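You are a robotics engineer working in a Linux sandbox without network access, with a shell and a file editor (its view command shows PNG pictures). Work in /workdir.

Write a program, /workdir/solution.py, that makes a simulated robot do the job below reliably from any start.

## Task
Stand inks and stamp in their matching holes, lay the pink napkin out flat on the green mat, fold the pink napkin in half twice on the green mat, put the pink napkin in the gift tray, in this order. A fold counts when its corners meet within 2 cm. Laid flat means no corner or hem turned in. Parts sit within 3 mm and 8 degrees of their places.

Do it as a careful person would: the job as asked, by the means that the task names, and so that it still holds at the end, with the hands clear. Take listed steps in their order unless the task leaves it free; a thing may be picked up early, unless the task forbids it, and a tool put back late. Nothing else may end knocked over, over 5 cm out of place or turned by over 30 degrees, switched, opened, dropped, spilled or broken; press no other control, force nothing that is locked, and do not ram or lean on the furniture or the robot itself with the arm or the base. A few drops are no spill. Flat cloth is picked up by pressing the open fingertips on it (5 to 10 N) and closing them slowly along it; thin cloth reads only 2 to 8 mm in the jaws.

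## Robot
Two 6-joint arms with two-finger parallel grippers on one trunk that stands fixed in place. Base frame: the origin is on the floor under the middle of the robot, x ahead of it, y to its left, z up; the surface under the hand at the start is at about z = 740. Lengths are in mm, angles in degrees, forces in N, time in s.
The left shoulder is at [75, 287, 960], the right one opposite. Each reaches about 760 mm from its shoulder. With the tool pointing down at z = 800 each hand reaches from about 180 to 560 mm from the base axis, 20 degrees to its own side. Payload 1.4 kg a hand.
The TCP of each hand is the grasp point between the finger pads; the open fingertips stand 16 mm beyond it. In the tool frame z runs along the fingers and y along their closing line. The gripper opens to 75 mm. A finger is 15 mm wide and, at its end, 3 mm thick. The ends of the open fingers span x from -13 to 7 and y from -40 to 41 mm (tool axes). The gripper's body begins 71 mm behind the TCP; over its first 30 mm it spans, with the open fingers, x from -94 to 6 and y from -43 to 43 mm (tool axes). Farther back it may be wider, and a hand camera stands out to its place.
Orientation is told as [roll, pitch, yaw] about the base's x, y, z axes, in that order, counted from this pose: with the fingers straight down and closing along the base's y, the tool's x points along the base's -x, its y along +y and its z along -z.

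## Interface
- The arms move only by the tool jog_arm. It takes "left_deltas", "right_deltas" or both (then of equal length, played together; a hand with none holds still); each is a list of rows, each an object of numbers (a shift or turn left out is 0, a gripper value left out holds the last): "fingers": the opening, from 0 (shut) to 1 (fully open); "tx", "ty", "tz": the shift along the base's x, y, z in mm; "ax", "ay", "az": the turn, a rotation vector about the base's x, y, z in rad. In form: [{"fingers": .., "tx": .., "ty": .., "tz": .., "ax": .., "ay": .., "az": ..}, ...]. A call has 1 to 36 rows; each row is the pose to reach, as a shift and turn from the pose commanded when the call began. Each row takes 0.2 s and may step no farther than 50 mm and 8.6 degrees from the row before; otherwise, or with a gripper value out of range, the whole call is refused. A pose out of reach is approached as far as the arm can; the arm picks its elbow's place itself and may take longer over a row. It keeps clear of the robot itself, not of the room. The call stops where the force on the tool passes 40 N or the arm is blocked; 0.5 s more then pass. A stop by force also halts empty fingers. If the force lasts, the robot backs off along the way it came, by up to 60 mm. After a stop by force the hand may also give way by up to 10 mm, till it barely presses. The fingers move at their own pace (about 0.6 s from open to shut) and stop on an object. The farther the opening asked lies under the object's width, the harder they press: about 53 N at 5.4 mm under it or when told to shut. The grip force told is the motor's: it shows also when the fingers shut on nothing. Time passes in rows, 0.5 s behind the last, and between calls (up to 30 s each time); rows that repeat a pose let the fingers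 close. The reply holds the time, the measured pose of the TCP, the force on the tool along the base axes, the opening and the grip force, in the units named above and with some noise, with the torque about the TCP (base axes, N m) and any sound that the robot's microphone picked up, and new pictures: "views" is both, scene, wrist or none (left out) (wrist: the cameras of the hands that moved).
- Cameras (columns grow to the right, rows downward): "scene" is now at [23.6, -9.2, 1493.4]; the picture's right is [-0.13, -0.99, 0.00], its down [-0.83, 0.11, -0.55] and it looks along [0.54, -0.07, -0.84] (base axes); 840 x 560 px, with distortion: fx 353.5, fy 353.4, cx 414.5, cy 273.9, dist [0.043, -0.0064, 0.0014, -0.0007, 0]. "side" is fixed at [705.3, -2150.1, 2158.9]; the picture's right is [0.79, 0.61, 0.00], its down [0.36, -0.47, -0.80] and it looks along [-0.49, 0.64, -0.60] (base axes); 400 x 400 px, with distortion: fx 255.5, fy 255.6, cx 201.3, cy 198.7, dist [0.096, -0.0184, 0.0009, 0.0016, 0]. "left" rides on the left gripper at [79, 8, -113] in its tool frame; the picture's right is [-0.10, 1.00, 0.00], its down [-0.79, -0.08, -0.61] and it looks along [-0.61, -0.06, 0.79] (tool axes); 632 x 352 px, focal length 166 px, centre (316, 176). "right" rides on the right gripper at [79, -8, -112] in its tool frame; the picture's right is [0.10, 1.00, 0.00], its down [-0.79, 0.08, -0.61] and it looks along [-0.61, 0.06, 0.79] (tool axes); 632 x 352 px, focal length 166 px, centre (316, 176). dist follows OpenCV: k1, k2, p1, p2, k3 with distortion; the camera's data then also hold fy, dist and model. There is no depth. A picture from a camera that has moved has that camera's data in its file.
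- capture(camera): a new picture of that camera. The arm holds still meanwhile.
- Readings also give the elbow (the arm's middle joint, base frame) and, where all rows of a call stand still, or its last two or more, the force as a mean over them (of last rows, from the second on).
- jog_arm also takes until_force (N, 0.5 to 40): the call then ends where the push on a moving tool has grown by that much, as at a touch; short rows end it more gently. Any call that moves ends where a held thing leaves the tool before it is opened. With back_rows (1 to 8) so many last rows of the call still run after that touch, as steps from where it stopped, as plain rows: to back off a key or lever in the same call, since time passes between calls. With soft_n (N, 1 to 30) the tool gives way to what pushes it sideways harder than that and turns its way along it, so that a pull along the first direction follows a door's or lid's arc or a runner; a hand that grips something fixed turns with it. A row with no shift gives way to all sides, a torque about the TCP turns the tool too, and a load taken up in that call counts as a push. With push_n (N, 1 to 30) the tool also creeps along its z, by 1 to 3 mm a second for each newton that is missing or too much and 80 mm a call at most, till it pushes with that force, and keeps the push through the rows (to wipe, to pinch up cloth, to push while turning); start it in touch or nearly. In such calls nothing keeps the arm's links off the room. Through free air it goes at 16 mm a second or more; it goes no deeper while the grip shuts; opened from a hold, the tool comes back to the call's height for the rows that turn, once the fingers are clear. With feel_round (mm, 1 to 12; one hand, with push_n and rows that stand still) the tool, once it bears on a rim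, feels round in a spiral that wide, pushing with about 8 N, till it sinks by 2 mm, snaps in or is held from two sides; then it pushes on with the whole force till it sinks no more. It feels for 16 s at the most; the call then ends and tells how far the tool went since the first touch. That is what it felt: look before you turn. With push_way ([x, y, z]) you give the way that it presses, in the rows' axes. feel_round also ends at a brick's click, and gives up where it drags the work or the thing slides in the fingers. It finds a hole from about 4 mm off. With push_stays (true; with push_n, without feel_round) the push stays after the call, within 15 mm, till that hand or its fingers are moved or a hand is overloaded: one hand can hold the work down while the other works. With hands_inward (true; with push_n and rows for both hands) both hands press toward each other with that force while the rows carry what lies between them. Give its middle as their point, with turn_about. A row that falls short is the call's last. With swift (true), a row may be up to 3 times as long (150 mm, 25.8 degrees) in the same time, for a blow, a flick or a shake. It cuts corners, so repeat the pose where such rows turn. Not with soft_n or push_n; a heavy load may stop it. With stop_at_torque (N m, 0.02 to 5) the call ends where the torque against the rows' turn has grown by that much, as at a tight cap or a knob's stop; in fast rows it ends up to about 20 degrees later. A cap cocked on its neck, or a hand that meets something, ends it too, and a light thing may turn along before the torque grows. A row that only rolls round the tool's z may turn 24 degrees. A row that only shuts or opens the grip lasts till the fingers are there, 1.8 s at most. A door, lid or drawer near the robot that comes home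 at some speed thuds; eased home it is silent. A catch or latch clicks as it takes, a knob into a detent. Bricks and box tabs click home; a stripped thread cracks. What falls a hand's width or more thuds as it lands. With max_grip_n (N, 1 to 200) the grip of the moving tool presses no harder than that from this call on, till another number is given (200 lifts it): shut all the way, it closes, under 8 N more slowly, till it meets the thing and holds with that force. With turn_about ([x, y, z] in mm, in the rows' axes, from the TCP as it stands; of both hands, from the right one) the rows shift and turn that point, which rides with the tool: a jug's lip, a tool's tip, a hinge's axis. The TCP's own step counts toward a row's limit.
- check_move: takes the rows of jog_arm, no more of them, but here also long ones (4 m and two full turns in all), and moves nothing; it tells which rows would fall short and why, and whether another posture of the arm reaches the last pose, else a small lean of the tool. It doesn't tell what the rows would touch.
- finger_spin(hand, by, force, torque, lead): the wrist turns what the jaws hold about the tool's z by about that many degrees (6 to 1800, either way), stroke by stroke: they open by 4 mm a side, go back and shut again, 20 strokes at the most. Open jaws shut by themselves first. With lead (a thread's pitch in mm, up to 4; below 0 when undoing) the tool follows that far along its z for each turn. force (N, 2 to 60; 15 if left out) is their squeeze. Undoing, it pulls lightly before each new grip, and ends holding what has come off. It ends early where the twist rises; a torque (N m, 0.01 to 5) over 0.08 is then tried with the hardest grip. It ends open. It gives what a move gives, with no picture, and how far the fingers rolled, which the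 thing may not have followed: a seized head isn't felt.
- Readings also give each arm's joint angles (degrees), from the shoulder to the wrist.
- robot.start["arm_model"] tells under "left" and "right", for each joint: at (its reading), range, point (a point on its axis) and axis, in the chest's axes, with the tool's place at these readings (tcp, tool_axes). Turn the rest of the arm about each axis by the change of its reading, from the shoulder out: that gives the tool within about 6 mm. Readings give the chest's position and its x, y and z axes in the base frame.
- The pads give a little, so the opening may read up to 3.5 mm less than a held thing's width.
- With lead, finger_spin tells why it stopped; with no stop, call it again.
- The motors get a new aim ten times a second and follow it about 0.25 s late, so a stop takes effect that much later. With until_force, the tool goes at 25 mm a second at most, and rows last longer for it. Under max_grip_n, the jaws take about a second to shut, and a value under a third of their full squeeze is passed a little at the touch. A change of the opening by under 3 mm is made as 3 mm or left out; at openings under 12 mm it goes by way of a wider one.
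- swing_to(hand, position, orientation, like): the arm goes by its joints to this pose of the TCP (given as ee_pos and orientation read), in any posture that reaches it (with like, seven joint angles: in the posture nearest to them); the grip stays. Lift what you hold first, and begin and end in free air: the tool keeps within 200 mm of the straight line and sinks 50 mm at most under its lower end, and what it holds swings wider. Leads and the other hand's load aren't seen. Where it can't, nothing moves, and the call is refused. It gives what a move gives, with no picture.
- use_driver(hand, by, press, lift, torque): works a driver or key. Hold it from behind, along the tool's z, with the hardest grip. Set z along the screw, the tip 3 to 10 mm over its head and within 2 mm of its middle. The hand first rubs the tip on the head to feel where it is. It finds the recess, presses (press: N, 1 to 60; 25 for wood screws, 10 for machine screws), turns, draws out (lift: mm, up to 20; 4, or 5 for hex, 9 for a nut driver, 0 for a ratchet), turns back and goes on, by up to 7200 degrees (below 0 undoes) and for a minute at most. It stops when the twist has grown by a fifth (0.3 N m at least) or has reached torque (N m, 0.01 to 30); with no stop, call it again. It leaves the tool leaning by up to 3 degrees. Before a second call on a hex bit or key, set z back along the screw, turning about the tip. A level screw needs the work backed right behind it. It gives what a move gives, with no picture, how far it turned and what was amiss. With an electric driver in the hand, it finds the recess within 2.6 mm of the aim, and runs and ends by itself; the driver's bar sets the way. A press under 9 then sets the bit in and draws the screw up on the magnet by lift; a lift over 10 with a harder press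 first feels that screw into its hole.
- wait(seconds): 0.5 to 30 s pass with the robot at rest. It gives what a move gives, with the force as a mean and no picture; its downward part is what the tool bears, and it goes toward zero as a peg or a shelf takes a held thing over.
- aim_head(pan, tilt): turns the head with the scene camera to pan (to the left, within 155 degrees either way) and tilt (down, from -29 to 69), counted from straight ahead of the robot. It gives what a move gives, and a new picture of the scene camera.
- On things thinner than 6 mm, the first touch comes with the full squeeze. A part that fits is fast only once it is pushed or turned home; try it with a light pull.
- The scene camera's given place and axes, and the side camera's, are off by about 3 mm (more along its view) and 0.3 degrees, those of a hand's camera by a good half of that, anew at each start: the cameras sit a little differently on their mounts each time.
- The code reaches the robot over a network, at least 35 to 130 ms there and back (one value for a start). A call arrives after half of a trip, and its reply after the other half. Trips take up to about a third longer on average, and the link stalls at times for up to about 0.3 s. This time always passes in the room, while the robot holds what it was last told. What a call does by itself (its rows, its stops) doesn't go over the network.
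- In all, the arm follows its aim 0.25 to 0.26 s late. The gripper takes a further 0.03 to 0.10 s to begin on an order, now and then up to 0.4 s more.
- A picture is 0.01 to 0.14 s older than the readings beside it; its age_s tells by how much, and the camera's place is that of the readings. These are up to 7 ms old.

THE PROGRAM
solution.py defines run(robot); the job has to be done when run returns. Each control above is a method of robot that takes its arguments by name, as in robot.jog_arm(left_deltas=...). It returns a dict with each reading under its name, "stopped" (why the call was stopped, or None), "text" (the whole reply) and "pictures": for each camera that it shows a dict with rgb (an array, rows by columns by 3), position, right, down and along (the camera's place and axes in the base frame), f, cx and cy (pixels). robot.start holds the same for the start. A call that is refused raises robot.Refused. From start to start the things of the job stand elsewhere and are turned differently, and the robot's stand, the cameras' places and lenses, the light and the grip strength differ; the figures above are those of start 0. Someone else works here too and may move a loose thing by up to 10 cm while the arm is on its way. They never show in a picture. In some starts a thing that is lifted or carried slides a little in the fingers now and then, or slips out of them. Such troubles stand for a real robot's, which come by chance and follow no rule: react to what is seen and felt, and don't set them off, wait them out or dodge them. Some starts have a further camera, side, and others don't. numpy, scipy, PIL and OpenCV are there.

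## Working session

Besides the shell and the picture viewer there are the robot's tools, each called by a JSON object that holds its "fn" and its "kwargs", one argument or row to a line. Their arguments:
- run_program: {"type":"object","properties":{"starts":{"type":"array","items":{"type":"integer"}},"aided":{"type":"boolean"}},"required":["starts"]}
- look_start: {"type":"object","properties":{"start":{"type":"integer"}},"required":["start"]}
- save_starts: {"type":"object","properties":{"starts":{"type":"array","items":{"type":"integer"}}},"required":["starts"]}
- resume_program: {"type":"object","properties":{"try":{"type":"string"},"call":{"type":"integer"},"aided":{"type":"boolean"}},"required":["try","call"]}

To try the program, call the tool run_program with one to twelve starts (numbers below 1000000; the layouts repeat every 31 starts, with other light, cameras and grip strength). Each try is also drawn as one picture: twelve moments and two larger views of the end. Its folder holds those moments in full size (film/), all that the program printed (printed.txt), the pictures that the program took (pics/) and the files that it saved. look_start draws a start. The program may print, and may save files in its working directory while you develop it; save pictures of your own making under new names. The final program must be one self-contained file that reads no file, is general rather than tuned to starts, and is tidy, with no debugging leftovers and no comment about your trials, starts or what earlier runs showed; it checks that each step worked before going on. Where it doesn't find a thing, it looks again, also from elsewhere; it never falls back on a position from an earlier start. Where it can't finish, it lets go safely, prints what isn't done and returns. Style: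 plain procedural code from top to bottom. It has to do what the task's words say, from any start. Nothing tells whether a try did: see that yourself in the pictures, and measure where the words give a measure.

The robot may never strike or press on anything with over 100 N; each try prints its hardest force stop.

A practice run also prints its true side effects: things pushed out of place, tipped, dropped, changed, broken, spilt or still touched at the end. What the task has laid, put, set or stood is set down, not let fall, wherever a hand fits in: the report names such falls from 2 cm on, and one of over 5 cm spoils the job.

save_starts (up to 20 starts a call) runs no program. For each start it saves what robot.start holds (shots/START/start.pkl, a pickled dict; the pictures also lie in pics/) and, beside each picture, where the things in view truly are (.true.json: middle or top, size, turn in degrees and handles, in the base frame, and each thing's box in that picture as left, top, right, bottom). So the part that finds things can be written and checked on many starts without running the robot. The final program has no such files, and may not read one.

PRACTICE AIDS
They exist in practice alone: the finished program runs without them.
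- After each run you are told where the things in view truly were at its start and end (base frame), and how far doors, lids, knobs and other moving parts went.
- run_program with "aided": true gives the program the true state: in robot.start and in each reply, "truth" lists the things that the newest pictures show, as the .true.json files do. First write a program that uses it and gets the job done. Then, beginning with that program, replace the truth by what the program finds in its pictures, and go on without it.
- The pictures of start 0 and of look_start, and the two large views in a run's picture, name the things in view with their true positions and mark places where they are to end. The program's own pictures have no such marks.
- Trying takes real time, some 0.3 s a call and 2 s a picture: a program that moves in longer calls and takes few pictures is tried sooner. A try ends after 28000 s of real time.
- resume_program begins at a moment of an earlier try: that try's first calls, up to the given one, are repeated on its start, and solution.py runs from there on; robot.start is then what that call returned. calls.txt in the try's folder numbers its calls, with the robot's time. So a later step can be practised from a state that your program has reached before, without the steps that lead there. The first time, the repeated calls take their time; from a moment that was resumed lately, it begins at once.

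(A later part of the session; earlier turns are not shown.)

View /workdir/dev/m1.png

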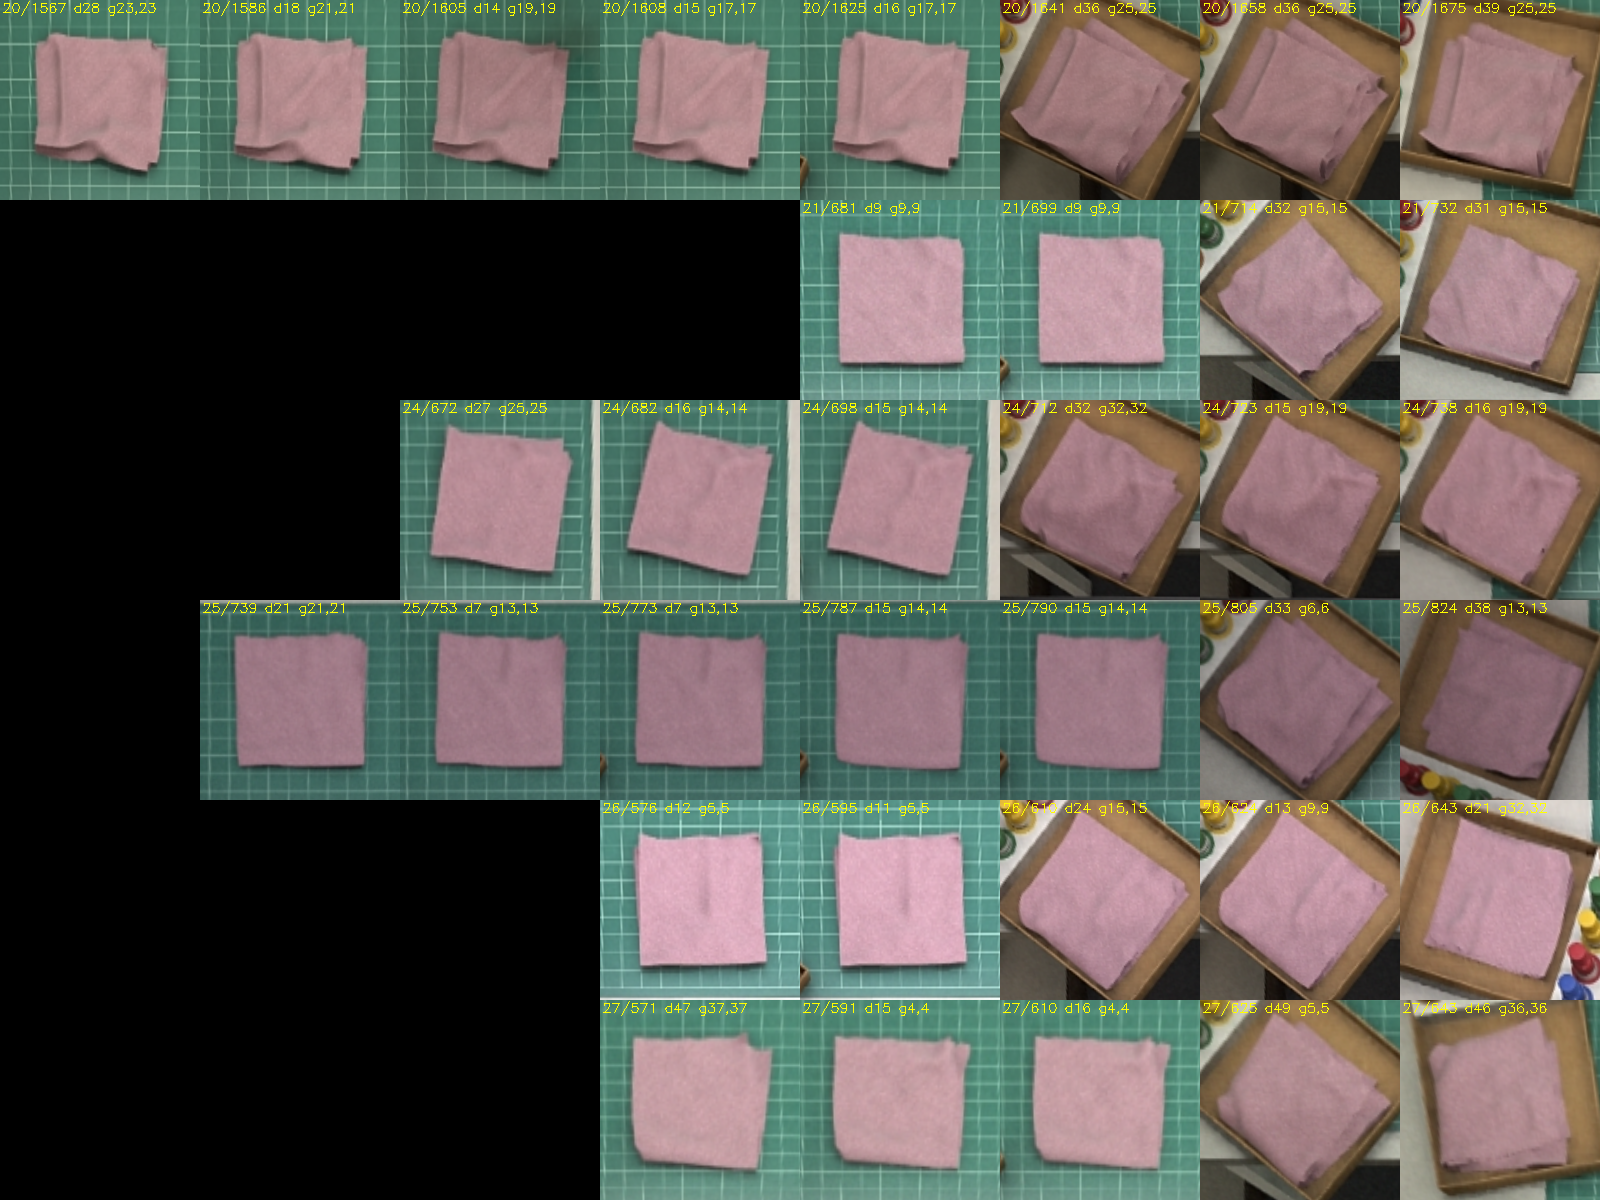

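View /workdir/dev/m2.png

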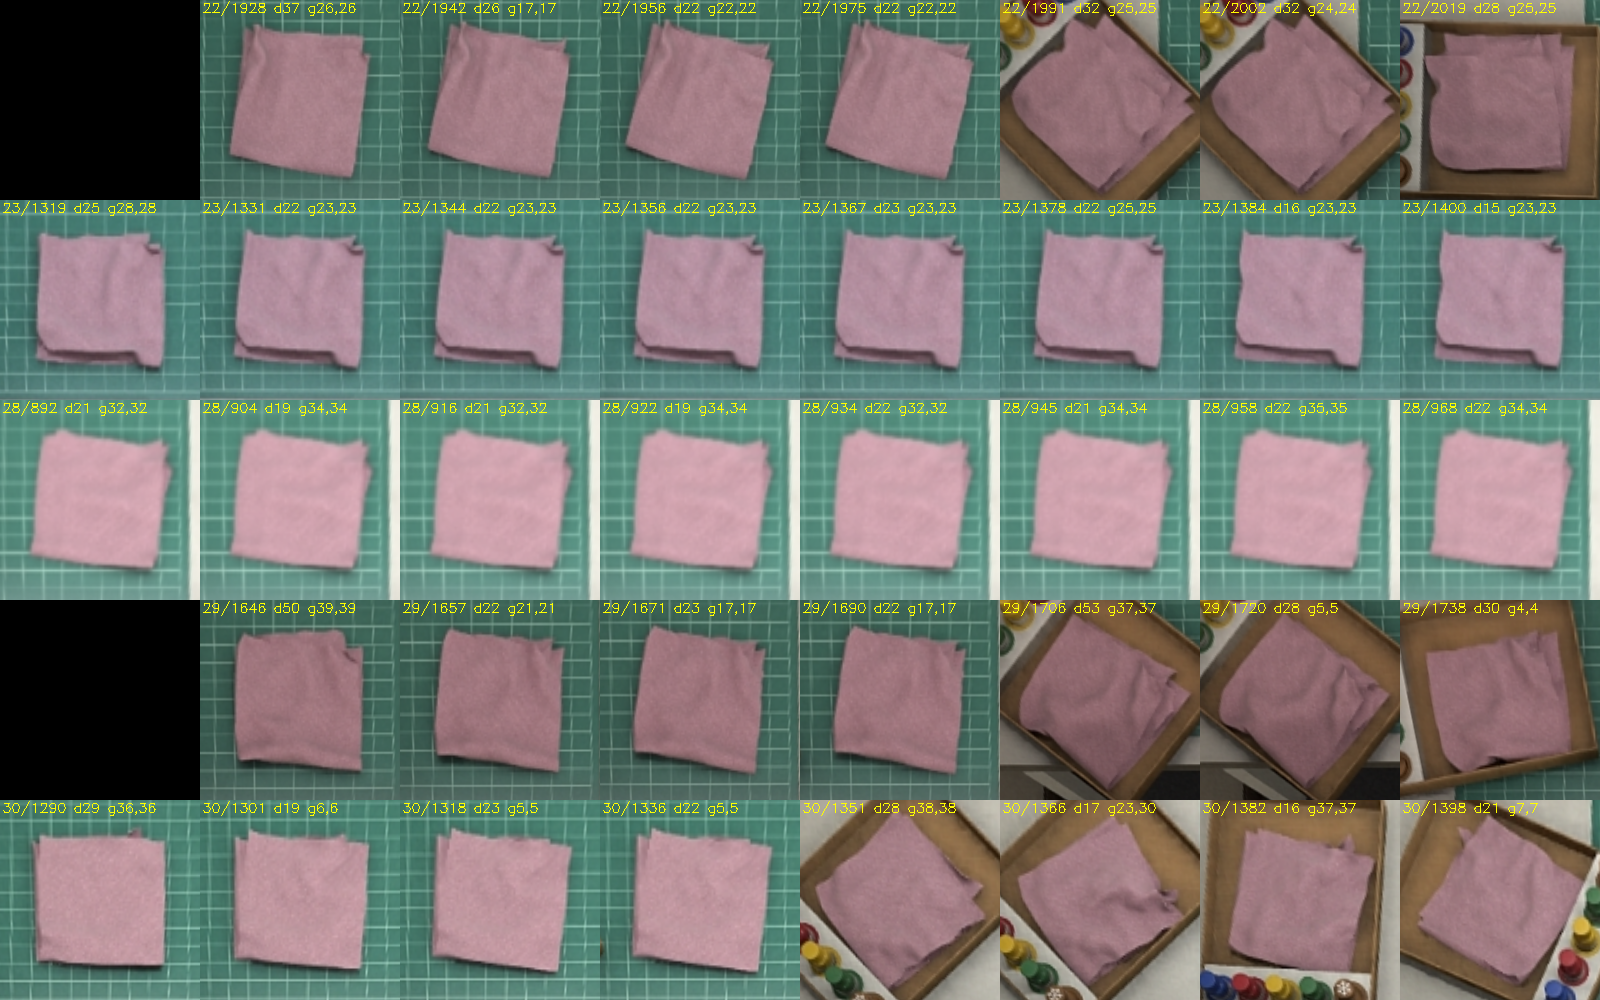

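```bash
cd /workdir; md5sum solution.py dev/final98.py; wc -l solution.py; python3 -m py_compile solution.py && echo compiles; python3 dev/lint.py; grep -n "^def " solution.py | wc -l; grep -n "open(\|imwrite\|pickle\|truth\|np.save\|np.load" solution.py; grep -n "print(" solution.py
```

```text
1749e32ce565d0204e5b3ee9fb1b6551  solution.py
1749e32ce565d0204e5b3ee9fb1b6551  dev/final98.py
2300 solution.py
compiles
unused globals {'run'}
shadow likeness {'spread'} 
shadow best_places {'apart'} 
shadow resampled {'run'} 
shadow corner_at {'run'} 
shadow doubt {'run'} 
shadow lay {'run'} 
shadow descent {'run'} 
dups set()
Counter({'mat': 40, 'aim': 24, 'tray': 17, 'feet': 15, 'reply': 14, 'placed': 14, 'command': 11, 'model': 8, 'robot': 8, 'setbacks': 6, 'dice': 5, 'let go at': 5, 'white': 4, 'sightings': 4, 'heap': 4, 'astray': 3, 'mount': 3, 'remarks': 3, 'head error': 2, 'not found at': 2, 'tray home': 2})
2300 lines; longest 128 0
["    print('Trouble:', trouble)", "    print('Not done: ' + '; '.join(undone) if undone else 'Done.', *S['remarks'])"]
191
2278:    print('Trouble:', trouble)
2300:    print('Not done: ' + '; '.join(undone) if undone else 'Done.', *S['remarks'])
```

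```bash
cd /workdir; grep -n "^def " solution.py | tail -60; echo; sed -n "$(grep -n '^def run' solution.py | cut -d: -f1),\$p" solution.py
```

```text
1524:def frames_round(S, turns):
1528:def in_frames(frames, points):
1535:def oblong(back, front, half):
1539:def frame_costs(S, frames, footprint, reaches, on_mat=0.0, extra=0.0):
1553:def best_frame(S, frames, *wishes):
1557:def lift(S, goals, length):
1575:def lay(S, frame, length, holds, slack=0.0):
1610:def release(S, sides=tuple(SIDES), opening=40.0, height=6.0):
1630:def flat_place(S, ahead):
1637:def lay_out(S, way, half, twists, slack):
1656:def trail_from_corner(S, line, loose):
1676:def open_out(S, line, loose):
1697:def edge_bites(S, line, most):
1718:def spread(S, line, opened, face=1):
1729:def lift_off(S, sides=tuple(SIDES)):
1734:def strokes(S, ways, opening):
1748:def drag(S, ways, force):
1759:def corner_for(side, way):
1764:def slide(S, line, ahead):
1776:def comb(S, line, way):
1781:def iron(S, line, corners, raised=0.0):
1795:def touch_up(S, line, rough, done):
1813:def haste(S):
1818:def lay_flat(S, loose=()):
1857:def descent(run, hang, trail):
1865:def off_trunk(S, side, pose):
1872:def carrying(S, side, frame, hold, ahead, height, trail):
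1888:def plan_fold(S, start, choices, opening, frames, costs, hang, trail):
1914:def likeliest(S, frames, footprint, extra, count=24):
1920:def plan_first_fold(S, line):
1933:def plan_second_fold(S, line):
1946:def fold(S, plan, opening, force, widen, thickest, doubled=False):
1978:def misfit(line, length, breadth):
1984:def look_at_fold(S):
1990:def outermost(points, way):
1995:def disorder(line):
2002:def open_corner(line, way):
2011:def nudge(S, corner, gap, raised):
2025:def even_up(S, line, limits, way=OPEN_WAY, raised=0.0):
2038:def fold_twice(S):
2067:def with_tray(S, frame):
2074:def on_wall(frame, hold, height):
2080:def way_between(start, goal, count):
2084:def wall_grip(S, goal, packet=None):
2102:def carry_tray(S, goal, packet=None):
2121:def move_tray(S, goal, within=12.0, loaded=False):
2135:def tray_faults(S, frames):
2142:def make_room(S):
2156:def closed_corner(line):
2165:def towing(S, frame, ahead, height):
2171:def nip(S, corner, inside):
2186:def lane(tray, slant):
2191:def dock(S, corner):
2205:def put_in_tray(S, line):
2225:def lies_in_tray(S, line):
2229:def take_out(S):
2250:def pack_napkin(S, undone):
2266:def finish(S, undone):
2277:def let_go_safely(S, trouble):
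2283:def run(robot):

def run(robot):
    S = begin(robot)
    undone = list(STEPS)
    try:
        get_ready(S)
        stand_parts(S)
        undone.pop(0)
        pack_napkin(S, undone)
    except (Trouble, robot.Refused, ValueError) as trouble:
        let_go_safely(S, trouble)
    try:
        if 'tray home' in S:
            finish(S, undone)
    except (Trouble, robot.Refused, ValueError) as trouble:
        undone.append('the last check')
        let_go_safely(S, trouble)
    withdraw(S)
    print('Not done: ' + '; '.join(undone) if undone else 'Done.', *S['remarks'])
```

```bash
cd /workdir; sed -n 1975,2282p solution.py
```

```text
        sweep([(frame, (-opening / 2 - 4, 16, stages[-1][2]))], step=10)


def misfit(line, length, breadth):
    """By how many mm an outline differs from an oblong of this size."""
    sides = sorted(cv2.minAreaRect(np.float32(line))[1])
    return max(abs(sides[0] - breadth), abs(sides[1] - length), abs(area(line) - length * breadth) / length)


def look_at_fold(S):
    release(S, opening=26, height=14)
    line = look_at_napkin(S, z=CLOTH_Z + 2)
    return line


def outermost(points, way):
    """Which of these points lies farthest toward a heading."""
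    return (points @ toward(way)).argmax()


def disorder(line):
    """How unlike a packet whose corners meet an outline is: its sides differ, or its open corner is frayed."""
    corners = four_corners(line)
    sides = np.linalg.norm(corners - np.roll(corners, 1, 0), axis=1)
    return max(np.ptp(sides) + bluntness(line)[outermost(corners, OPEN_WAY)], misfit(line, 158, 156))


def open_corner(line, way):
    """The frame between the tips of the packet's layers, with its x out along the diagonal, and how far they lie apart."""
    corners = four_corners(line)
    k = outermost(corners, way)
    diagonal = heading(corners[k] - corners[k - 2])
    first, second = (line[outermost(line, diagonal + turn)] for turn in (-30, 30))
    return np.r_[(first + second) / 2, np.radians(diagonal)], np.linalg.norm(first - second) - 4


def nudge(S, corner, gap, raised):
    """Sets a fingertip on the layers that stick out at either side of the open corner, and draws them together."""
    spot, opening, by, options = from_frame(corner, [-13, 0], 0)[:2], gap + 11, max(0.9 * (gap - 4), 8), []
    for side, yaw in itertools.product(SIDES, wrap(np.degrees(corner[2]) + np.array([0, 180]))):
        cost, lean = stance(S, side, spot, yaw, opening)
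        options.append((cost, side, (spot, yaw, lean)))
    cost, side, bite = min(options, key=lambda option: option[0])
    if cost < 35 and come_down(S, {side: bite}, opening, 16 + raised):
        press_at(S, {side: bite}, 10, clear=9 + raised)
        openings = np.linspace(opening, opening - by, int(by / 4) + 1)[1:]
        grip(S, {side: openings}, rows=len(openings) + 2)
        lift_off(S, [side])


def even_up(S, line, limits, way=OPEN_WAY, raised=0.0):
    """Draws the layers together as often as they fan out by more than the next limit.  Gives the new outline.

    The packet's open corner lies toward way, and raised above the mat.
    """
    for limit in limits:
        corner, gap = open_corner(line, way)
        if gap > limit:
            nudge(S, corner, min(gap, 40), raised)
            line = look_at_napkin(S, z=CLOTH_Z + 2 + raised)
    return line


def fold_twice(S):
    """Lays the napkin flat and folds it twice, beginning anew if a fold turns out badly.  Gives the packet's outline."""
    loose = []
    while True:
        line, plan = lay_flat(S, loose)
        fold(S, plan, 44, 7, 3, 12)
        line, loose = look_at_fold(S), []
        for thickest in (5.5, 7, 12):
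            if misfit(line, 316, 158) < 11 + 14 * haste(S) and (plan := plan_second_fold(S, line))[0] < 300:
                fold(S, plan, 70, 10, -1, thickest, doubled=True)
                line = look_at_fold(S)
                loose = [from_frame(plan[1], [135, -75], 0)[:2]] if misfit(line, 158, 156) < 32 else []
        if loose:
            line = even_up(S, line, (12, 18))
            if disorder(line) < 18.5 + 24 * haste(S):
                S['remarks'] += ['The corners of the folded napkin may lie over 2 cm apart.'] if disorder(line) > 20 else []
                return line


# ---------------------------------------------------------------- moving the tray, and putting the napkin in it

# Where the tray can be held: (u, v) on a wall and the wall's way in degrees.
WALL_GRIPS = ([(u, v, way) for u in (-103, 103) for v in (-45, -15, 20, 60, 105) for way in (-90, 90)]
              + [(u, 138, way) for u in (-60, 0, 60) for way in (0, 180)])
WALL_OPENING = 20.0
# The way of the fingertips in towing the packet in, as (distance from the middle of the tray's floor, height).
TOW = ((180, 50), (100, 52), (20, 36), (-50, 20), (-106, 16))


def with_tray(S, frame):
    """The scene as it would be with the tray in another frame."""
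    scene = dict(S, tray=frame)
    scene['feet'] = {colour: hole_place(scene, colour) for colour in S['placed']}
    return scene


def on_wall(frame, hold, height):
    """The left hand's pose with its fingertips astride the tray's wall, at a height over the rim."""
    u, v, way, lean = hold
    return tips_at(from_frame(frame, [u, v], RIM_Z + height), tool(np.degrees(frame[2]) + way, lean))


def way_between(start, goal, count):
    return np.linspace(start, np.r_[goal[:2], start[2] + wrap(goal[2] - start[2], 2 * np.pi)], count)


def wall_grip(S, goal, packet=None):
    """The best (cost, hold) for carrying the tray to a frame, with the fingers clear of a packet that lies in it."""
    points = hand_points(WALL_OPENING)
    points, best = points[points[:, 2] < -20], (np.inf, None)
    scenes = [with_tray(S, frame) for frame in way_between(S['tray'], goal, 3)]
    for u, v, way in WALL_GRIPS:
        bias = np.hypot(u, v + 30) / 6 - 17 + abs(v + 30) / 15
        if packet is not None:
            bias += 3 * max(22 - np.linalg.norm(packet - from_frame(S['tray'], [u, v], 0)[:2], axis=1).min(), 0)
        for lean in sorted(range(-15, 42, 4), key=lambda lean: abs(lean - 5)):
            cost = bias + abs(lean - 5) / 5
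            for scene in scenes:
                if cost < best[0]:
                    cost += max(strain(scene, 'left', on_wall(scene['tray'], (u, v, way, lean), z), points) for z in (-16, 40))
            best = min(best, (cost, (u, v, way, lean)), key=lambda entry: entry[0])
    return best


def carry_tray(S, goal, packet=None):
    """Lifts the tray a little by its wall and sets it down in another frame."""
    cost, hold = wall_grip(S, goal, packet)
    frames = way_between(S['tray'], goal, 6)
    if cost > 150 or not travel(S, 'left', on_wall(frames[0], hold, 15), hold=1, fingers={'left': WALL_OPENING}):
        return
    settle(S, ['left'], 2, 3)
    move(S, {'left': on_wall(frames[0], hold, -15)}, step=10, hold=1)
    settle(S, ['left'], 2.5, 2)
    if miss(S, 'left')[2] < 6:
        grip(S, {'left': [13, 7, 0, 0]}, rows=4)
        if (0.9 < width(S, 'left') < 9 and move(S, {'left': on_wall(frames[0], hold, 3)}, step=6, hold=1)
                and move(S, {'left': [on_wall(frame, hold, 3) for frame in frames[1:]]}, step=12, turn=3, hold=2)):
            settle(S, ['left'], 3, 2)
        p, R = S['aim']['left']
        move(S, {'left': (at(p, on_wall(goal, hold, -17)[0][2]), R)}, step=6, hold=2)
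    let_go(S, 'left', WALL_OPENING)


def move_tray(S, goal, within=12.0, loaded=False):
    """Brings the tray to a frame and checks that it got there.  loaded: the folded napkin lies in it."""
    for count in range(5):
        pic = look_for_tray(S)
        off = S['tray'] - goal
        if np.linalg.norm(off[:2]) < within and abs(wrap(np.degrees(off[2]))) < within / 2:
            return True
        if count < 4:
            packet = napkin_outline(pic, S['mat'], FLOOR_Z + 10) if loaded else None
            steps = [frame for frame in way_between(S['tray'], goal, 4)[:0:-1] if wall_grip(S, frame, packet)[0] < 90]
            carry_tray(S, steps[0] if steps else goal, packet)
    return False


def tray_faults(S, frames):
    """By how many mm the tray, in each of these frames, would come too near the wall, the trunk or the table's edge."""
    rim = in_frames(frames, oblong(-TRAY_HALF[0], *TRAY_HALF))
    return np.maximum([rim[..., 1].max(1) - S['mat'][1] - WALL_FROM_MAT + 25, TRUNK_X + 25 - rim[..., 0].min(1),
                       S['mat'][0] - 165 - frames[:, 0]], 0).sum(0)


def make_room(S):
    """Moves the tray to the left where it, or what stands in it, is in the way of the work on the mat."""
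    def lack(frames):
        rim = in_frames(frames, oblong(-TRAY_HALF[0], *TRAY_HALF))[..., 1].min(1)
        holes = in_frames(frames, list(HOLES.values()))[..., 1].min(1)
        return np.maximum(max(S['mat'][1] + 200, 130) - rim, max(S['mat'][1] + 230, 230) - holes)

    if lack(S['tray'][None])[0] > 0:
        changes = grid([-40, 0, 40], np.arange(10, 330, 10), np.radians(np.arange(-90, 91, 10)))
        frames = S['tray'] + changes
        costs = 2 * np.maximum(lack(frames) + 25, 0) + 5 * tray_faults(S, frames) + np.abs(changes) @ [0.1, 0.1, 12]
        move_tray(S, min(frames[np.argsort(costs)[:12]], key=lambda frame: wall_grip(S, frame)[0] // 20), 20)


def closed_corner(line):
    """The frame at the packet's near left corner, where all its layers join; its x runs along the diagonal."""
    corners = four_corners(line)
    middle = corners.mean(0)
    corner = corners[outermost(corners, 115)]
    frame = np.r_[corner, np.radians(heading(middle - corner))]
    return np.r_[from_frame(frame, [to_frame(frame, line)[:, 0].min(), 0], 0)[:2], frame[2]]


def towing(S, frame, ahead, height):
    """The pose of the left hand with its fingertips on a frame's x axis, and closing along it."""
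    point, yaw = from_frame(frame, [ahead, 0], MAT_Z + height), wrap(np.degrees(frame[2]) + 110, 180) - 20
    return max((tips_at(point, tool(yaw, lean)) for lean in range(4, 42, 2)), key=lambda pose: min(margin(S, 'left', *pose), 8))


def nip(S, corner, inside):
    """Grips the packet's corner: one finger rests on it, and the other one comes up to that from outside."""
    openings = np.linspace(inside + 10, 0, 7)
    above = [towing(S, corner, inside - openings[0] / 2, height) for height in (50, 15)]
    if not (travel(S, 'left', above[0], hold=1, fingers={'left': openings[0]})
            and move(S, {'left': above[1]}, step=15, hold=1)):
        return False
    settle(S, ['left'], 2, 3)
    poses = [pressing(S, 'left', towing(S, corner, inside - opening / 2, 2), 2.5) for opening in openings]
    move(S, {'left': poses[0]}, step=8, hold=2)
    if not move(S, {'left': poses[1:]}, hold=2, fingers={'left': openings[1:]}):
        grip(S, {'left': 0})
    return move(S, {'left': towing(S, corner, inside - 8, 12)}, step=8, hold=1) and holds_cloth(S, 'left')


def lane(tray, slant):
    """The frame in the middle of the tray's floor whose x runs to one (slant 1) or the other (-1) of its free corners."""
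    return np.r_[from_frame(tray, FLOOR_MIDDLE, 0)[:2], tray[2] + np.radians(90 + 45 * slant)]


def dock(S, corner):
    """The frame for the tray that has a free corner just before the packet's corner, and the slant of the lane from there."""
    options = []
    for swerve, slant in grid(np.arange(-40, 21, 4), [-1, 1]):
        way = corner[2] + np.radians(swerve)
        turn = way - np.radians(90 + 45 * slant)
        frame = np.r_[from_frame(np.r_[from_frame(np.r_[corner[:2], way], [-190, 0], 0)[:2], turn], -FLOOR_MIDDLE, 0)[:2], turn]
        cost = abs(swerve) / 2 + abs(wrap(np.degrees(turn - S['tray'][2]))) / 15 + tray_faults(S, frame[None])[0] / 2
        cost += strain(with_tray(S, frame), 'left', towing(S, lane(frame, slant), *TOW[-1]), hand_points(20))
        options.append((cost, frame, slant, swerve))
    options = sorted(options, key=lambda option: option[0])[:5]
    return min(options, key=lambda option: option[0] + min(wall_grip(S, option[1])[0], 60))[1:3]


def put_in_tray(S, line):
    """Brings the tray up to the packet, and tows that by its closed corner over the wall.  True if it lies neatly inside."""
    for inside in (25, 28, 25, 31):
        look_for_tray(S)
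        frame, slant = dock(S, closed_corner(line))
        if not move_tray(S, frame, 14):
            raise Trouble('the tray cannot be brought up to the napkin')
        line = look_at_napkin(S, z=CLOTH_Z + 4)
        if misfit(line, 158, 156) > 22 + 12 * haste(S):
            return False
        way = lane(S['tray'], slant)
        if nip(S, closed_corner(line), inside):
            move(S, {'left': [towing(S, way, *stage) for stage in TOW]}, step=10, turn=4, hold=2)
        release(S, ['left'], 20, 12)
        line = look_at_napkin(S, z=CLOTH_Z + 4)
        if off_tray(S, line).min() < 1:
            return lies_in_tray(S, line) and lies_in_tray(S, even_up(S, line, (14,), np.degrees(way[2]), 4.0))
    return False


def lies_in_tray(S, line):
    return within_floor(S, line).min() > -12 and misfit(line, 160, 156) < 30


def take_out(S):
    """Lifts a napkin that has come to lie badly off the tray, and lays it on the mat."""
    for _ in range(4):
        look_for_tray(S)
        line = look_at_napkin(S)
        if off_tray(S, line).min() > 0:
            return
        cost, *bite = bite_near(S, 'left', line, line.mean(0) + S['dice'].normal(0, 15, 2))
        frame = best_frame(S, frames_round(S, np.arange(0, 360, 30)), oblong(0, 300, 80),
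                           [('left', (0, 0), 500), ('left', (330, 0), 520)])
        if cost < np.inf and pinch(S, {'left': bite}, 34, 6):
            lay(S, frame, 330, {'left': (0, None)})
        release(S)


# ---------------------------------------------------------------- the job

STEPS = ['standing the inks and the stamp in their holes', 'laying the napkin flat', 'folding it twice',
         'putting it in the tray']


def pack_napkin(S, undone):
    """Folds the napkin and puts it in the tray, and strikes these steps off the list of what is undone."""
    for _ in range(3):
        make_room(S)
        line = fold_twice(S)
        undone[:] = STEPS[3:]
        if put_in_tray(S, line):
            undone.clear()
            return
        if haste(S) > 0.5:
            break
        undone[:] = STEPS[1:]
        take_out(S)
    raise Trouble('the napkin does not come to lie neatly in the tray')


def finish(S, undone):
    """Carries the tray back to where it stood, and checks that the parts and the napkin are still in their places."""
    if not move_tray(S, S['tray home'], 16, loaded=True):
        undone.append('carrying the tray back')
    survey(S)
    if len(S['placed']) < len(PARTS) and STEPS[0] not in undone:
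        undone.insert(0, STEPS[0])
    if STEPS[3] not in undone and not lies_in_tray(S, look_at_napkin(S, z=CLOTH_Z + 4)):
        undone.append(STEPS[3])


def let_go_safely(S, trouble):
    print('Trouble:', trouble)
    release(S, [side for side in SIDES if 'tray' in S and holds_cloth(S, side)])
    withdraw(S)
```

```bash
cd /workdir; sed -n 1,330p solution.py
```

```text
"""Stands the inks and the stamp in the gift tray, lays the napkin flat, folds it twice and puts it in the tray.

Lengths are in mm and angles in radians unless a name or a comment says degrees.  A pose is (position, rotation
matrix).  S is the dict that holds the robot, its last reply and all that has been measured so far.
"""
import itertools

import cv2
import numpy as np
from scipy.ndimage import gaussian_filter1d, map_coordinates, maximum_filter1d
from scipy.optimize import least_squares
from scipy.spatial.transform import Rotation

# ---------------------------------------------------------------- the arms

SIDES = {'left': 1, 'right': -1}
DOWN = np.diag([-1.0, 1.0, -1.0])
UP = np.array([0.0, 0.0, 1.0])
JOINT_POINTS = np.array([[60, 0, 919], [80, 0, 960], [80, 0, 1224], [325, 0, 1284], [325, 0, 1210], [325, 0, 1210.0]])
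JOINT_AXES = np.array([[0, 0, 1], [0, 1, 0], [0, 1, 0], [0, 1, 0], [1, 0, 0], [0, 0, 1.0]])
HOME_TCP = np.array([281, 0, 1043.7])
JOINT_LOW = np.radians([-140, -80, -68, -172, -80, -112])
JOINT_HIGH = np.radians([140, 110, 80, -5, 80, 112])
BACKLASH = np.radians([0.17, 0.05, 0.02, 0.02, 0.12, 0.07])
STIFFNESS = np.array([80, 80, 80, 10, 10, 10.0])
JOINT_LAG = np.array([0, 0, 0, 0.45, 0.45, 0.45])
TIP = 16.0


def rot(vector):
    return cv2.Rodrigues(np.asarray(vector, float))[0]


def rotvec(R):
    return Rotation.from_matrix(R).as_rotvec()


def unit(v):
    return np.asarray(v, float) / (np.linalg.norm(v, axis=-1, keepdims=True) + 1e-12)


def heading(v):
    return np.degrees(np.arctan2(v[1], v[0]))


def toward(degrees):
    return np.array([np.cos(np.radians(degrees)), np.sin(np.radians(degrees))])


def wrap(degrees, period=360):
    return (degrees + period / 2) % period - period / 2


def at(xy, z):
    return np.array([xy[0], xy[1], z], float)


def grid(*ranges):
    return np.array(list(itertools.product(*ranges)), float)


def tool(yaw=0.0, lean=0.0, roll=0.0):
    """Fingers down, the hand facing yaw, the fingers leaning ahead by lean and to the left by roll (degrees)."""
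    yaw, lean, roll = np.radians([yaw, lean, roll])
    return rot([0, 0, yaw]) @ rot([roll, 0, 0]) @ rot([0, -lean, 0]) @ DOWN


def arm_base(side):
    return np.array([60.0, 300.0 * SIDES[side]])


def forward(side, q):
    R, t = np.eye(3), np.array([0.0, 300.0 * SIDES[side], 0.0])
    for point, axis, angle in zip(JOINT_POINTS, JOINT_AXES, q):
        turn = rot(axis * angle)
        t, R = R @ (point - turn @ point) + t, R @ turn
    return R @ HOME_TCP + t, R @ DOWN


def inverse(side, p, R):
    """Joint angles for a pose; the arm is taken as stretched where the pose is too far."""
    wrist = p + R @ [-44, 0, -166.3] - at(arm_base(side), 960)
    pan = np.arctan2(wrist[1], wrist[0])
    M = rot([0, 0, -pan]) @ R @ DOWN
    pitch, tilt, spin = np.arctan2(M[0, 2], M[2, 2]), -np.arcsin(np.clip(M[1, 2], -1, 1)), np.arctan2(M[1, 0], M[1, 1])
    r, z = np.hypot(wrist[0], wrist[1]) - 20 + 74 * np.sin(pitch), wrist[2] + 74 * np.cos(pitch)
    upper, fore, span = 264.0, np.hypot(245, 60), np.hypot(r, z)
    shoulder = np.arctan2(r, z) - np.arccos(np.clip((upper ** 2 + span ** 2 - fore ** 2) / (2 * upper * span), -1, 1))
    slope = np.arctan2(r - upper * np.sin(shoulder), z - upper * np.cos(shoulder)) - np.arctan2(245, 60)
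    return np.array([pan, shoulder, slope - shoulder, pitch - slope, tilt, spin])


def read_pose(reply, side):
    R = Rotation.from_euler('xyz', reply[side + '_orientation'], degrees=True).as_matrix() @ DOWN
    return np.array(reply[side + '_ee_pos'], float), R


def true_pose(side, model, q):
    """Where the tool is at these joint readings; model holds joint offsets (degrees), base shift, camera errors."""
    p, R = forward(side, q + np.radians(model[:6]))
    return p + model[6:9], R


def joints_for(S, side, p, R):
    model = S['model'][side]
    return inverse(side, p - model[6:9], R) - np.radians(model[:6])


def margin(S, side, p, R):
    """Degrees that the joints have left to their limits at a pose; below 0 it is out of reach."""
    q = joints_for(S, side, p, R)
    return np.degrees(min((q - JOINT_LOW).min(), (JOINT_HIGH - q).min()))


def joints_read(S, side):
    return inverse(side, *read_pose(S['reply'], side))


def joints_now(S, side):
    q = joints_read(S, side)
    return q - BACKLASH * np.tanh((S['command'][side] - q) / 0.003)


def hand(S, side):
    return true_pose(side, S['model'][side], joints_now(S, side))


def friction(q):
    """By how much each joint's command has to lead it before it moves."""
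    reach = 264 * np.sin(q[1]) + 130
    return np.radians([0.25, 0.35 + 0.0042 * max(reach, 60), 1.0, 0.7, 0.85, 0.75])


# ---------------------------------------------------------------- moving

class Trouble(Exception):
    """The job cannot be carried on."""


def send(S, plans, fingers=None, **options):
    """Plays rows of commanded joint angles, one list for each side, and keeps track of the command."""
    count = len(next(iter(plans.values())))
    for first in range(0, count, 36):
        rows = {}
        for side, plan in plans.items():
            p0, R0 = forward(side, S['command'][side])
            rows[side + '_deltas'] = []
            for k in range(first, min(first + 36, count)):
                p, R = forward(side, plan[k])
                row = dict(zip(('tx', 'ty', 'tz', 'ax', 'ay', 'az'), map(float, np.r_[p - p0, rotvec(R @ R0.T)])))
                if fingers and side in fingers:
                    openings = np.atleast_1d(fingers[side])
                    row['fingers'] = float(np.clip(openings[min(k, len(openings) - 1)] / 75, 0, 1))
                rows[side + '_deltas'].append(row)
        if first + 36 < count:
            S['reply'] = S['robot'].jog_arm(**rows, **dict(options, views='none'))
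        else:
            S['reply'] = S['robot'].jog_arm(**rows, **dict({'views': 'none'}, **options))
        for side, plan in plans.items():
            S['command'][side] = plan[min(first + 36, count) - 1]
        if S['reply']['stopped']:
            for side in plans:
                S['command'][side] = joints_read(S, side)
                S['aim'][side] = hand(S, side)
            return False
        if 'out of reach' in S['reply']['text']:
            for side in plans:
                start_afresh(S, side)
            return False
    return True


def start_afresh(S, side):
    """Makes the command known again, after the robot has changed it by itself, by swinging to where the hand is."""
    reply = S['reply']
    S['command'][side] = joints_read(S, side)
    try:
        S['reply'] = S['robot'].swing_to(hand=side, position=list(reply[side + '_ee_pos']),
                                         orientation=list(reply[side + '_orientation']),
                                         like=list(reply[side + '_joint angles']))
        S['astray'].discard(side)
    except S['robot'].Refused:
        S['astray'].add(side)
    S['aim'][side] = hand(S, side)


def between(a, b, share):
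    return a[0] + (b[0] - a[0]) * share, rot(rotvec(b[1] @ a[1].T) * share) @ a[1]


def move(S, paths, step=38.0, turn=6.5, hold=0, fingers=None, **options):
    """Leads the hands through lists of true poses, with the joints' friction allowed for.  False if stopped."""
    paths = {side: [S['aim'][side]] + (path if isinstance(path, list) else [path]) for side, path in paths.items()}
    poses = {side: [] for side in paths}
    for k in range(len(next(iter(paths.values()))) - 1):
        need = max(max(np.linalg.norm(path[k + 1][0] - path[k][0]) / step,
                       np.degrees(np.linalg.norm(rotvec(path[k + 1][1] @ path[k][1].T))) / turn) for path in paths.values())
        count = max(1, int(np.ceil(need - 1e-6)))
        for side, path in paths.items():
            poses[side] += [between(path[k], path[k + 1], (i + 1) / count) for i in range(count)]
    plans = {}
    for side, path in paths.items():
        last = joints_read(S, side)
        lead = S['command'][side] - last
        plans[side] = []
        angles = [np.clip(joints_for(S, side, *pose), JOINT_LOW, JOINT_HIGH) for pose in poses[side]]
        for q, after in zip(angles, angles[1:] + angles[-1:]):
            limit = friction(q)
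            lead = np.clip(lead + np.clip(5 * (q - last), -0.7 * limit, 0.7 * limit), -limit, limit)
            plans[side].append(q + lead + JOINT_LAG * (after - q))
            last = q
        plans[side] += plans[side][-1:] * hold
        S['aim'][side] = path[-1]
    return send(S, in_small_steps(S, plans), fingers, **options)


def in_small_steps(S, plans):
    """Splits any row that is longer than the robot accepts."""
    def too_long(side, rows):
        poses = [forward(side, q) for q in rows]
        return any(np.linalg.norm(p1 - p0) > 48.5 or np.degrees(np.linalg.norm(rotvec(R1 @ R0.T))) > 8.3
                   for (p0, R0), (p1, R1) in zip(poses, poses[1:]))

    result = {side: [S['command'][side]] for side in plans}
    for k in range(len(next(iter(plans.values())))):
        count = 2
        while any(too_long(side, np.linspace(result[side][-1], plan[k], count)) for side, plan in plans.items()):
            count += 1
        for side, plan in plans.items():
            result[side] += list(np.linspace(result[side][-1], plan[k], count)[1:])
    return {side: rows[1:] for side, rows in result.items()}


def miss(S, side):
    """How far the fingertips are from where they are meant to be."""
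    (p, R), (p_aim, R_aim) = hand(S, side), S['aim'][side]
    return p + TIP * R[:, 2] - p_aim - TIP * R_aim[:, 2]


def settle(S, sides, within=1.5, tries=4):
    """Works off what friction has left between the hands and their aims, the slant of the closing line included."""
    for _ in range(tries):
        plans = {}
        for side in sides:
            slant = np.degrees(hand(S, side)[1][2, 1] - S['aim'][side][1][2, 1])
            if max(np.linalg.norm(miss(S, side)), 4 * abs(slant)) > within:
                goal, q = joints_for(S, side, *S['aim'][side]), joints_read(S, side)
                error = goal - joints_now(S, side)
                way, lead = np.sign(error), S['command'][side] - q
                wanted = q + error + way * np.clip(way * lead, 0.65 * friction(q), friction(q) + np.radians(1.5))
                plans[side] = [np.where(np.abs(error) > np.radians(0.08), wanted, S['command'][side])] * 2
        if not plans or not send(S, in_small_steps(S, plans)):
            break


def tips_at(point, R):
    """The pose that puts the fingertips at a point."""
    return np.asarray(point, float) - TIP * R[:, 2], R


def reaching(S, side, point, yaw=None, lean=10, spare=10, roll=0):
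    """Yaw and lean, as near to the wished ones as reach allows, for the fingertips at a point; None if too far."""
    bearing = heading(point[:2] - arm_base(side))
    yaw = bearing if yaw is None else bearing + wrap(yaw - bearing)
    options = [(extra + 45 * share * abs(yaw - bearing) / 30, yaw + share * (bearing - yaw), lean + extra)
               for share in np.linspace(0, 1, 6) for extra in range(0, 90 - int(lean), 3)]
    for _, turned, leaned in sorted(options):
        if margin(S, side, *tips_at(point, tool(turned, leaned, roll))) > spare:
            return turned, leaned
    return None


def grip(S, openings, rows=3, **options):
    """Moves the fingers to these openings (mm) with the arms at rest."""
    return send(S, {side: [S['command'][side]] * rows for side in openings}, openings, **options)


def width(S, side):
    return S['reply'][side + '_width']


def parked(side):
    return np.array([270.0, 300.0 if side == 'left' else -400.0, 1130.0]), tool(0 if side == 'left' else -25, 35)


def park(S, sides=tuple(SIDES), **options):
    return move(S, {side: parked(side) for side in sides}, step=44, **options)


# ---------------------------------------------------------------- cameras

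def camera_axes(pic):
    u, _, v = np.linalg.svd(np.array([pic['right'], pic['down'], pic['along']], float).T)
    return u @ v


def placed(pic, p, R):
    return dict(pic, position=np.asarray(p, float), right=R[:, 0], down=R[:, 1], along=R[:, 2])


def nudged(pic, x):
    return placed(pic, pic['position'] + x[:3], rot(np.radians(x[3:6])) @ camera_axes(pic))


def project(pic, points):
    c = (np.asarray(points, float) - pic['position']) @ np.array([pic['right'], pic['down'], pic['along']], float).T
    depth = np.maximum(c[..., 2], 1e-3)
    x, y = c[..., 0] / depth, c[..., 1] / depth
    if 'dist' in pic:
        k1, k2, p1, p2, k3 = pic['dist']
        r2 = np.minimum(x * x + y * y, 3.0)
        k = 1 + r2 * (k1 + r2 * (k2 + r2 * k3))
        x, y = x * k + 2 * p1 * x * y + p2 * (r2 + 2 * x * x), y * k + p1 * (r2 + 2 * y * y) + 2 * p2 * x * y
    return np.stack([x * pic['f'] + pic['cx'], y * pic.get('fy', pic['f']) + pic['cy']], -1)


def rays(pic, pixels):
    K = np.array([[pic['f'], 0, pic['cx']], [0, pic.get('fy', pic['f']), pic['cy']], [0, 0, 1]])
    flat = np.asarray(pixels, float).reshape(-1, 1, 2)
    flat = cv2.undistortPoints(flat, K, np.array(pic.get('dist', np.zeros(5)), float)).reshape(-1, 2)
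    return np.c_[flat, np.ones(len(flat))] @ camera_axes(pic).T


def on_plane(pic, pixels, z):
    d = rays(pic, pixels)
    return pic['position'] + d * ((z - pic['position'][2]) / np.minimum(d[:, 2], -1e-3))[:, None]


def in_picture(pic, pixels, border=2):
    height, breadth = pic['rgb'].shape[:2]
```

```bash
cd /workdir; ls; ls -d */098* 2>/dev/null; ls tries 2>/dev/null | tail -15; nproc
```

```text
__pycache__
dev
mont.py
pics
runs
shots
show_truth.py
solution.py
start0
v.png
v2.png
runs/098_start20
runs/098_start21
runs/098_start22
runs/098_start23
runs/098_start24
runs/098_start25
runs/098_start26
runs/098_start27
runs/098_start28
runs/098_start29
runs/098_start30
2
```

```bash
cd /workdir; ls runs | wc -l; ls runs | tail -60 | tr '\n' ' '; echo; ls -t dev | head -40 | tr '\n' ' '; echo; grep -l "take_out" runs/*/printed.txt 2>/dev/null | head -20; for s in 20 21 22 23 24 25 26 27 28 29 30; do echo $s $(wc -l < runs/098_start$s/calls.txt) $(ls runs/098_start$s/pics | wc -l) "$(tail -1 runs/098_start$s/calls.txt | cut -c1-80)" "$(tail -2 runs/098_start$s/printed.txt | tr '\n' ' ' | cut -c1-220)"; done; ls runs/098_start28; grep -n "PATIENCE" solution.py; sed -n 1810,1855p solution.py
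```

```text
223
091_start2 091_start31 091_start38 091_start4 091_start8 091_start9 092_start32 092_start34 092_start36 092_start37 092_start41 092_start42 092_start44 092_start46 092_start47 092_start48 092_start49 092_start50 093_start0 094_start1 095_start62 095_start63 095_start64 095_start66 095_start67 095_start70 095_start71 095_start73 095_start74 095_start75 095_start76 095_start81 096_start100 096_start103 096_start106 096_start108 096_start109 096_start110 096_start111 096_start93 096_start94 096_start96 096_start98 096_start99 097_start1 097_start10 097_start13 097_start5 097_start6 098_start20 098_start21 098_start22 098_start23 098_start24 098_start25 098_start26 098_start27 098_start28 098_start29 098_start30 
m1.png m2.png t67.py old098 final98.py p7_main.py p4_cloth.py p6_tray.py p5_fold.py p3_parts.py p2_see.py p1_base.py ed99.py traycorners.png t66.py lint.py ed98.py old097 t65.py feat_home.pkl feat_tray.pkl feat_mat.pkl t64.py packets.pkl t63.py exp71.py t62.py exp70.py exp69.py old095 t61.py t60.py exp68.py exp67.py old092 t59.py t58.py t57.py t56.py exp66.py 
runs/082_start0/printed.txt
runs/082_start13/printed.txt
runs/082_start15/printed.txt
runs/090_start18/printed.txt
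runs/090_start19/printed.txt
runs/090_start2/printed.txt
runs/090_start31/printed.txt
runs/090_start4/printed.txt
runs/095_start64/printed.txt
20 1628 334 1628 2786.0 s capture Done. 
21 683 198 683 1189.1 s capture Done. 
22 1970 380 1970 3431.8 s capture Done. The corners of the folded napkin may lie over 2 cm apart. 
23 1354 298 1354 2494.1 s capture Trouble: the tray cannot be brought up to the napkin Not done: putting it in the tray The corners of the folded napkin may lie over 2 cm apart. 
24 692 210 692 1195.3 s capture Done. 
25 781 230 781 1346.7 s capture Done. 
26 599 190 599 1015.5 s capture Done. 
27 599 192 599 1039.5 s capture Done. 
28 918 224 918 1582.9 s capture Trouble: the tray cannot be brought up to the napkin Not done: putting it in the tray; carrying the tray back 
29 1684 298 1684 3161.8 s capture Done. A corner or hem may have been turned in when the napkin lay flat. The corners of the folded napkin may lie over 2 cm apart. 
30 1350 282 1350 2586.6 s capture Done. The corners of the folded napkin may lie over 2 cm apart. 
calls.txt
film
film.png
pics
printed.txt
solution.py
1248:PATIENCE = 3500.0
1815:    return (S['reply']['t'] / PATIENCE) ** 4
    return None


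def haste(S):
    """Near 0 while there is plenty of time, and 1 when the work on the napkin has to come to an end."""
    return (S['reply']['t'] / PATIENCE) ** 4


def lay_flat(S, loose=()):
    """Works on the napkin till it lies flat on the mat.  Gives its outline and the plan for the first fold.

    loose lists places where the napkin's own corners are known to lie.
    A corner that stays tucked under is brought to the top by turning the napkin over.
    """
    spreads, done = [], []
    while haste(S) < 1:
        line = look_at_napkin(S)
        fill = area(line) / NAPKIN ** 2
        rough = roughness(line) if fill > 0.8 else np.inf
        near = rough < (45 if spreads.count(True) > 1 else 26) and np.linalg.norm(line.mean(0) - flat_place(S, 0)[:2]) < 100
        if near and (step := touch_up(S, line, rough, done)):
            done.append(step)
            continue
        if rough < 8 + 12 * haste(S) and off_rim(S['mat'], line).max() < 0:
            plan = plan_first_fold(S, line)
            if plan[0] < 260 + 900 * haste(S):
                S['remarks'] = ['A corner or hem may have been turned in when the napkin lay flat.'] if rough > 9 else []
                return line, plan
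        face = -1 if done and 8 < rough < 26 else 1
        if face < 0:
            S['let go at'] = []
        if (fill > 0.8 or fill > 0.45 and spreads.count(False) < 3) and len(spreads) < 6 and spread(S, line, fill > 0.8, face):
            spreads = spreads + [bool(fill > 0.8)] if face > 0 else []
        else:
            open_out(S, line, loose)
            spreads, loose = [], ()
        done = []
        release(S)
    raise Trouble('the napkin does not come to lie flat')


# ---------------------------------------------------------------- folding the napkin

# The heading from the middle of the twice folded napkin to its open corner, in degrees.
OPEN_WAY = -50.0
```

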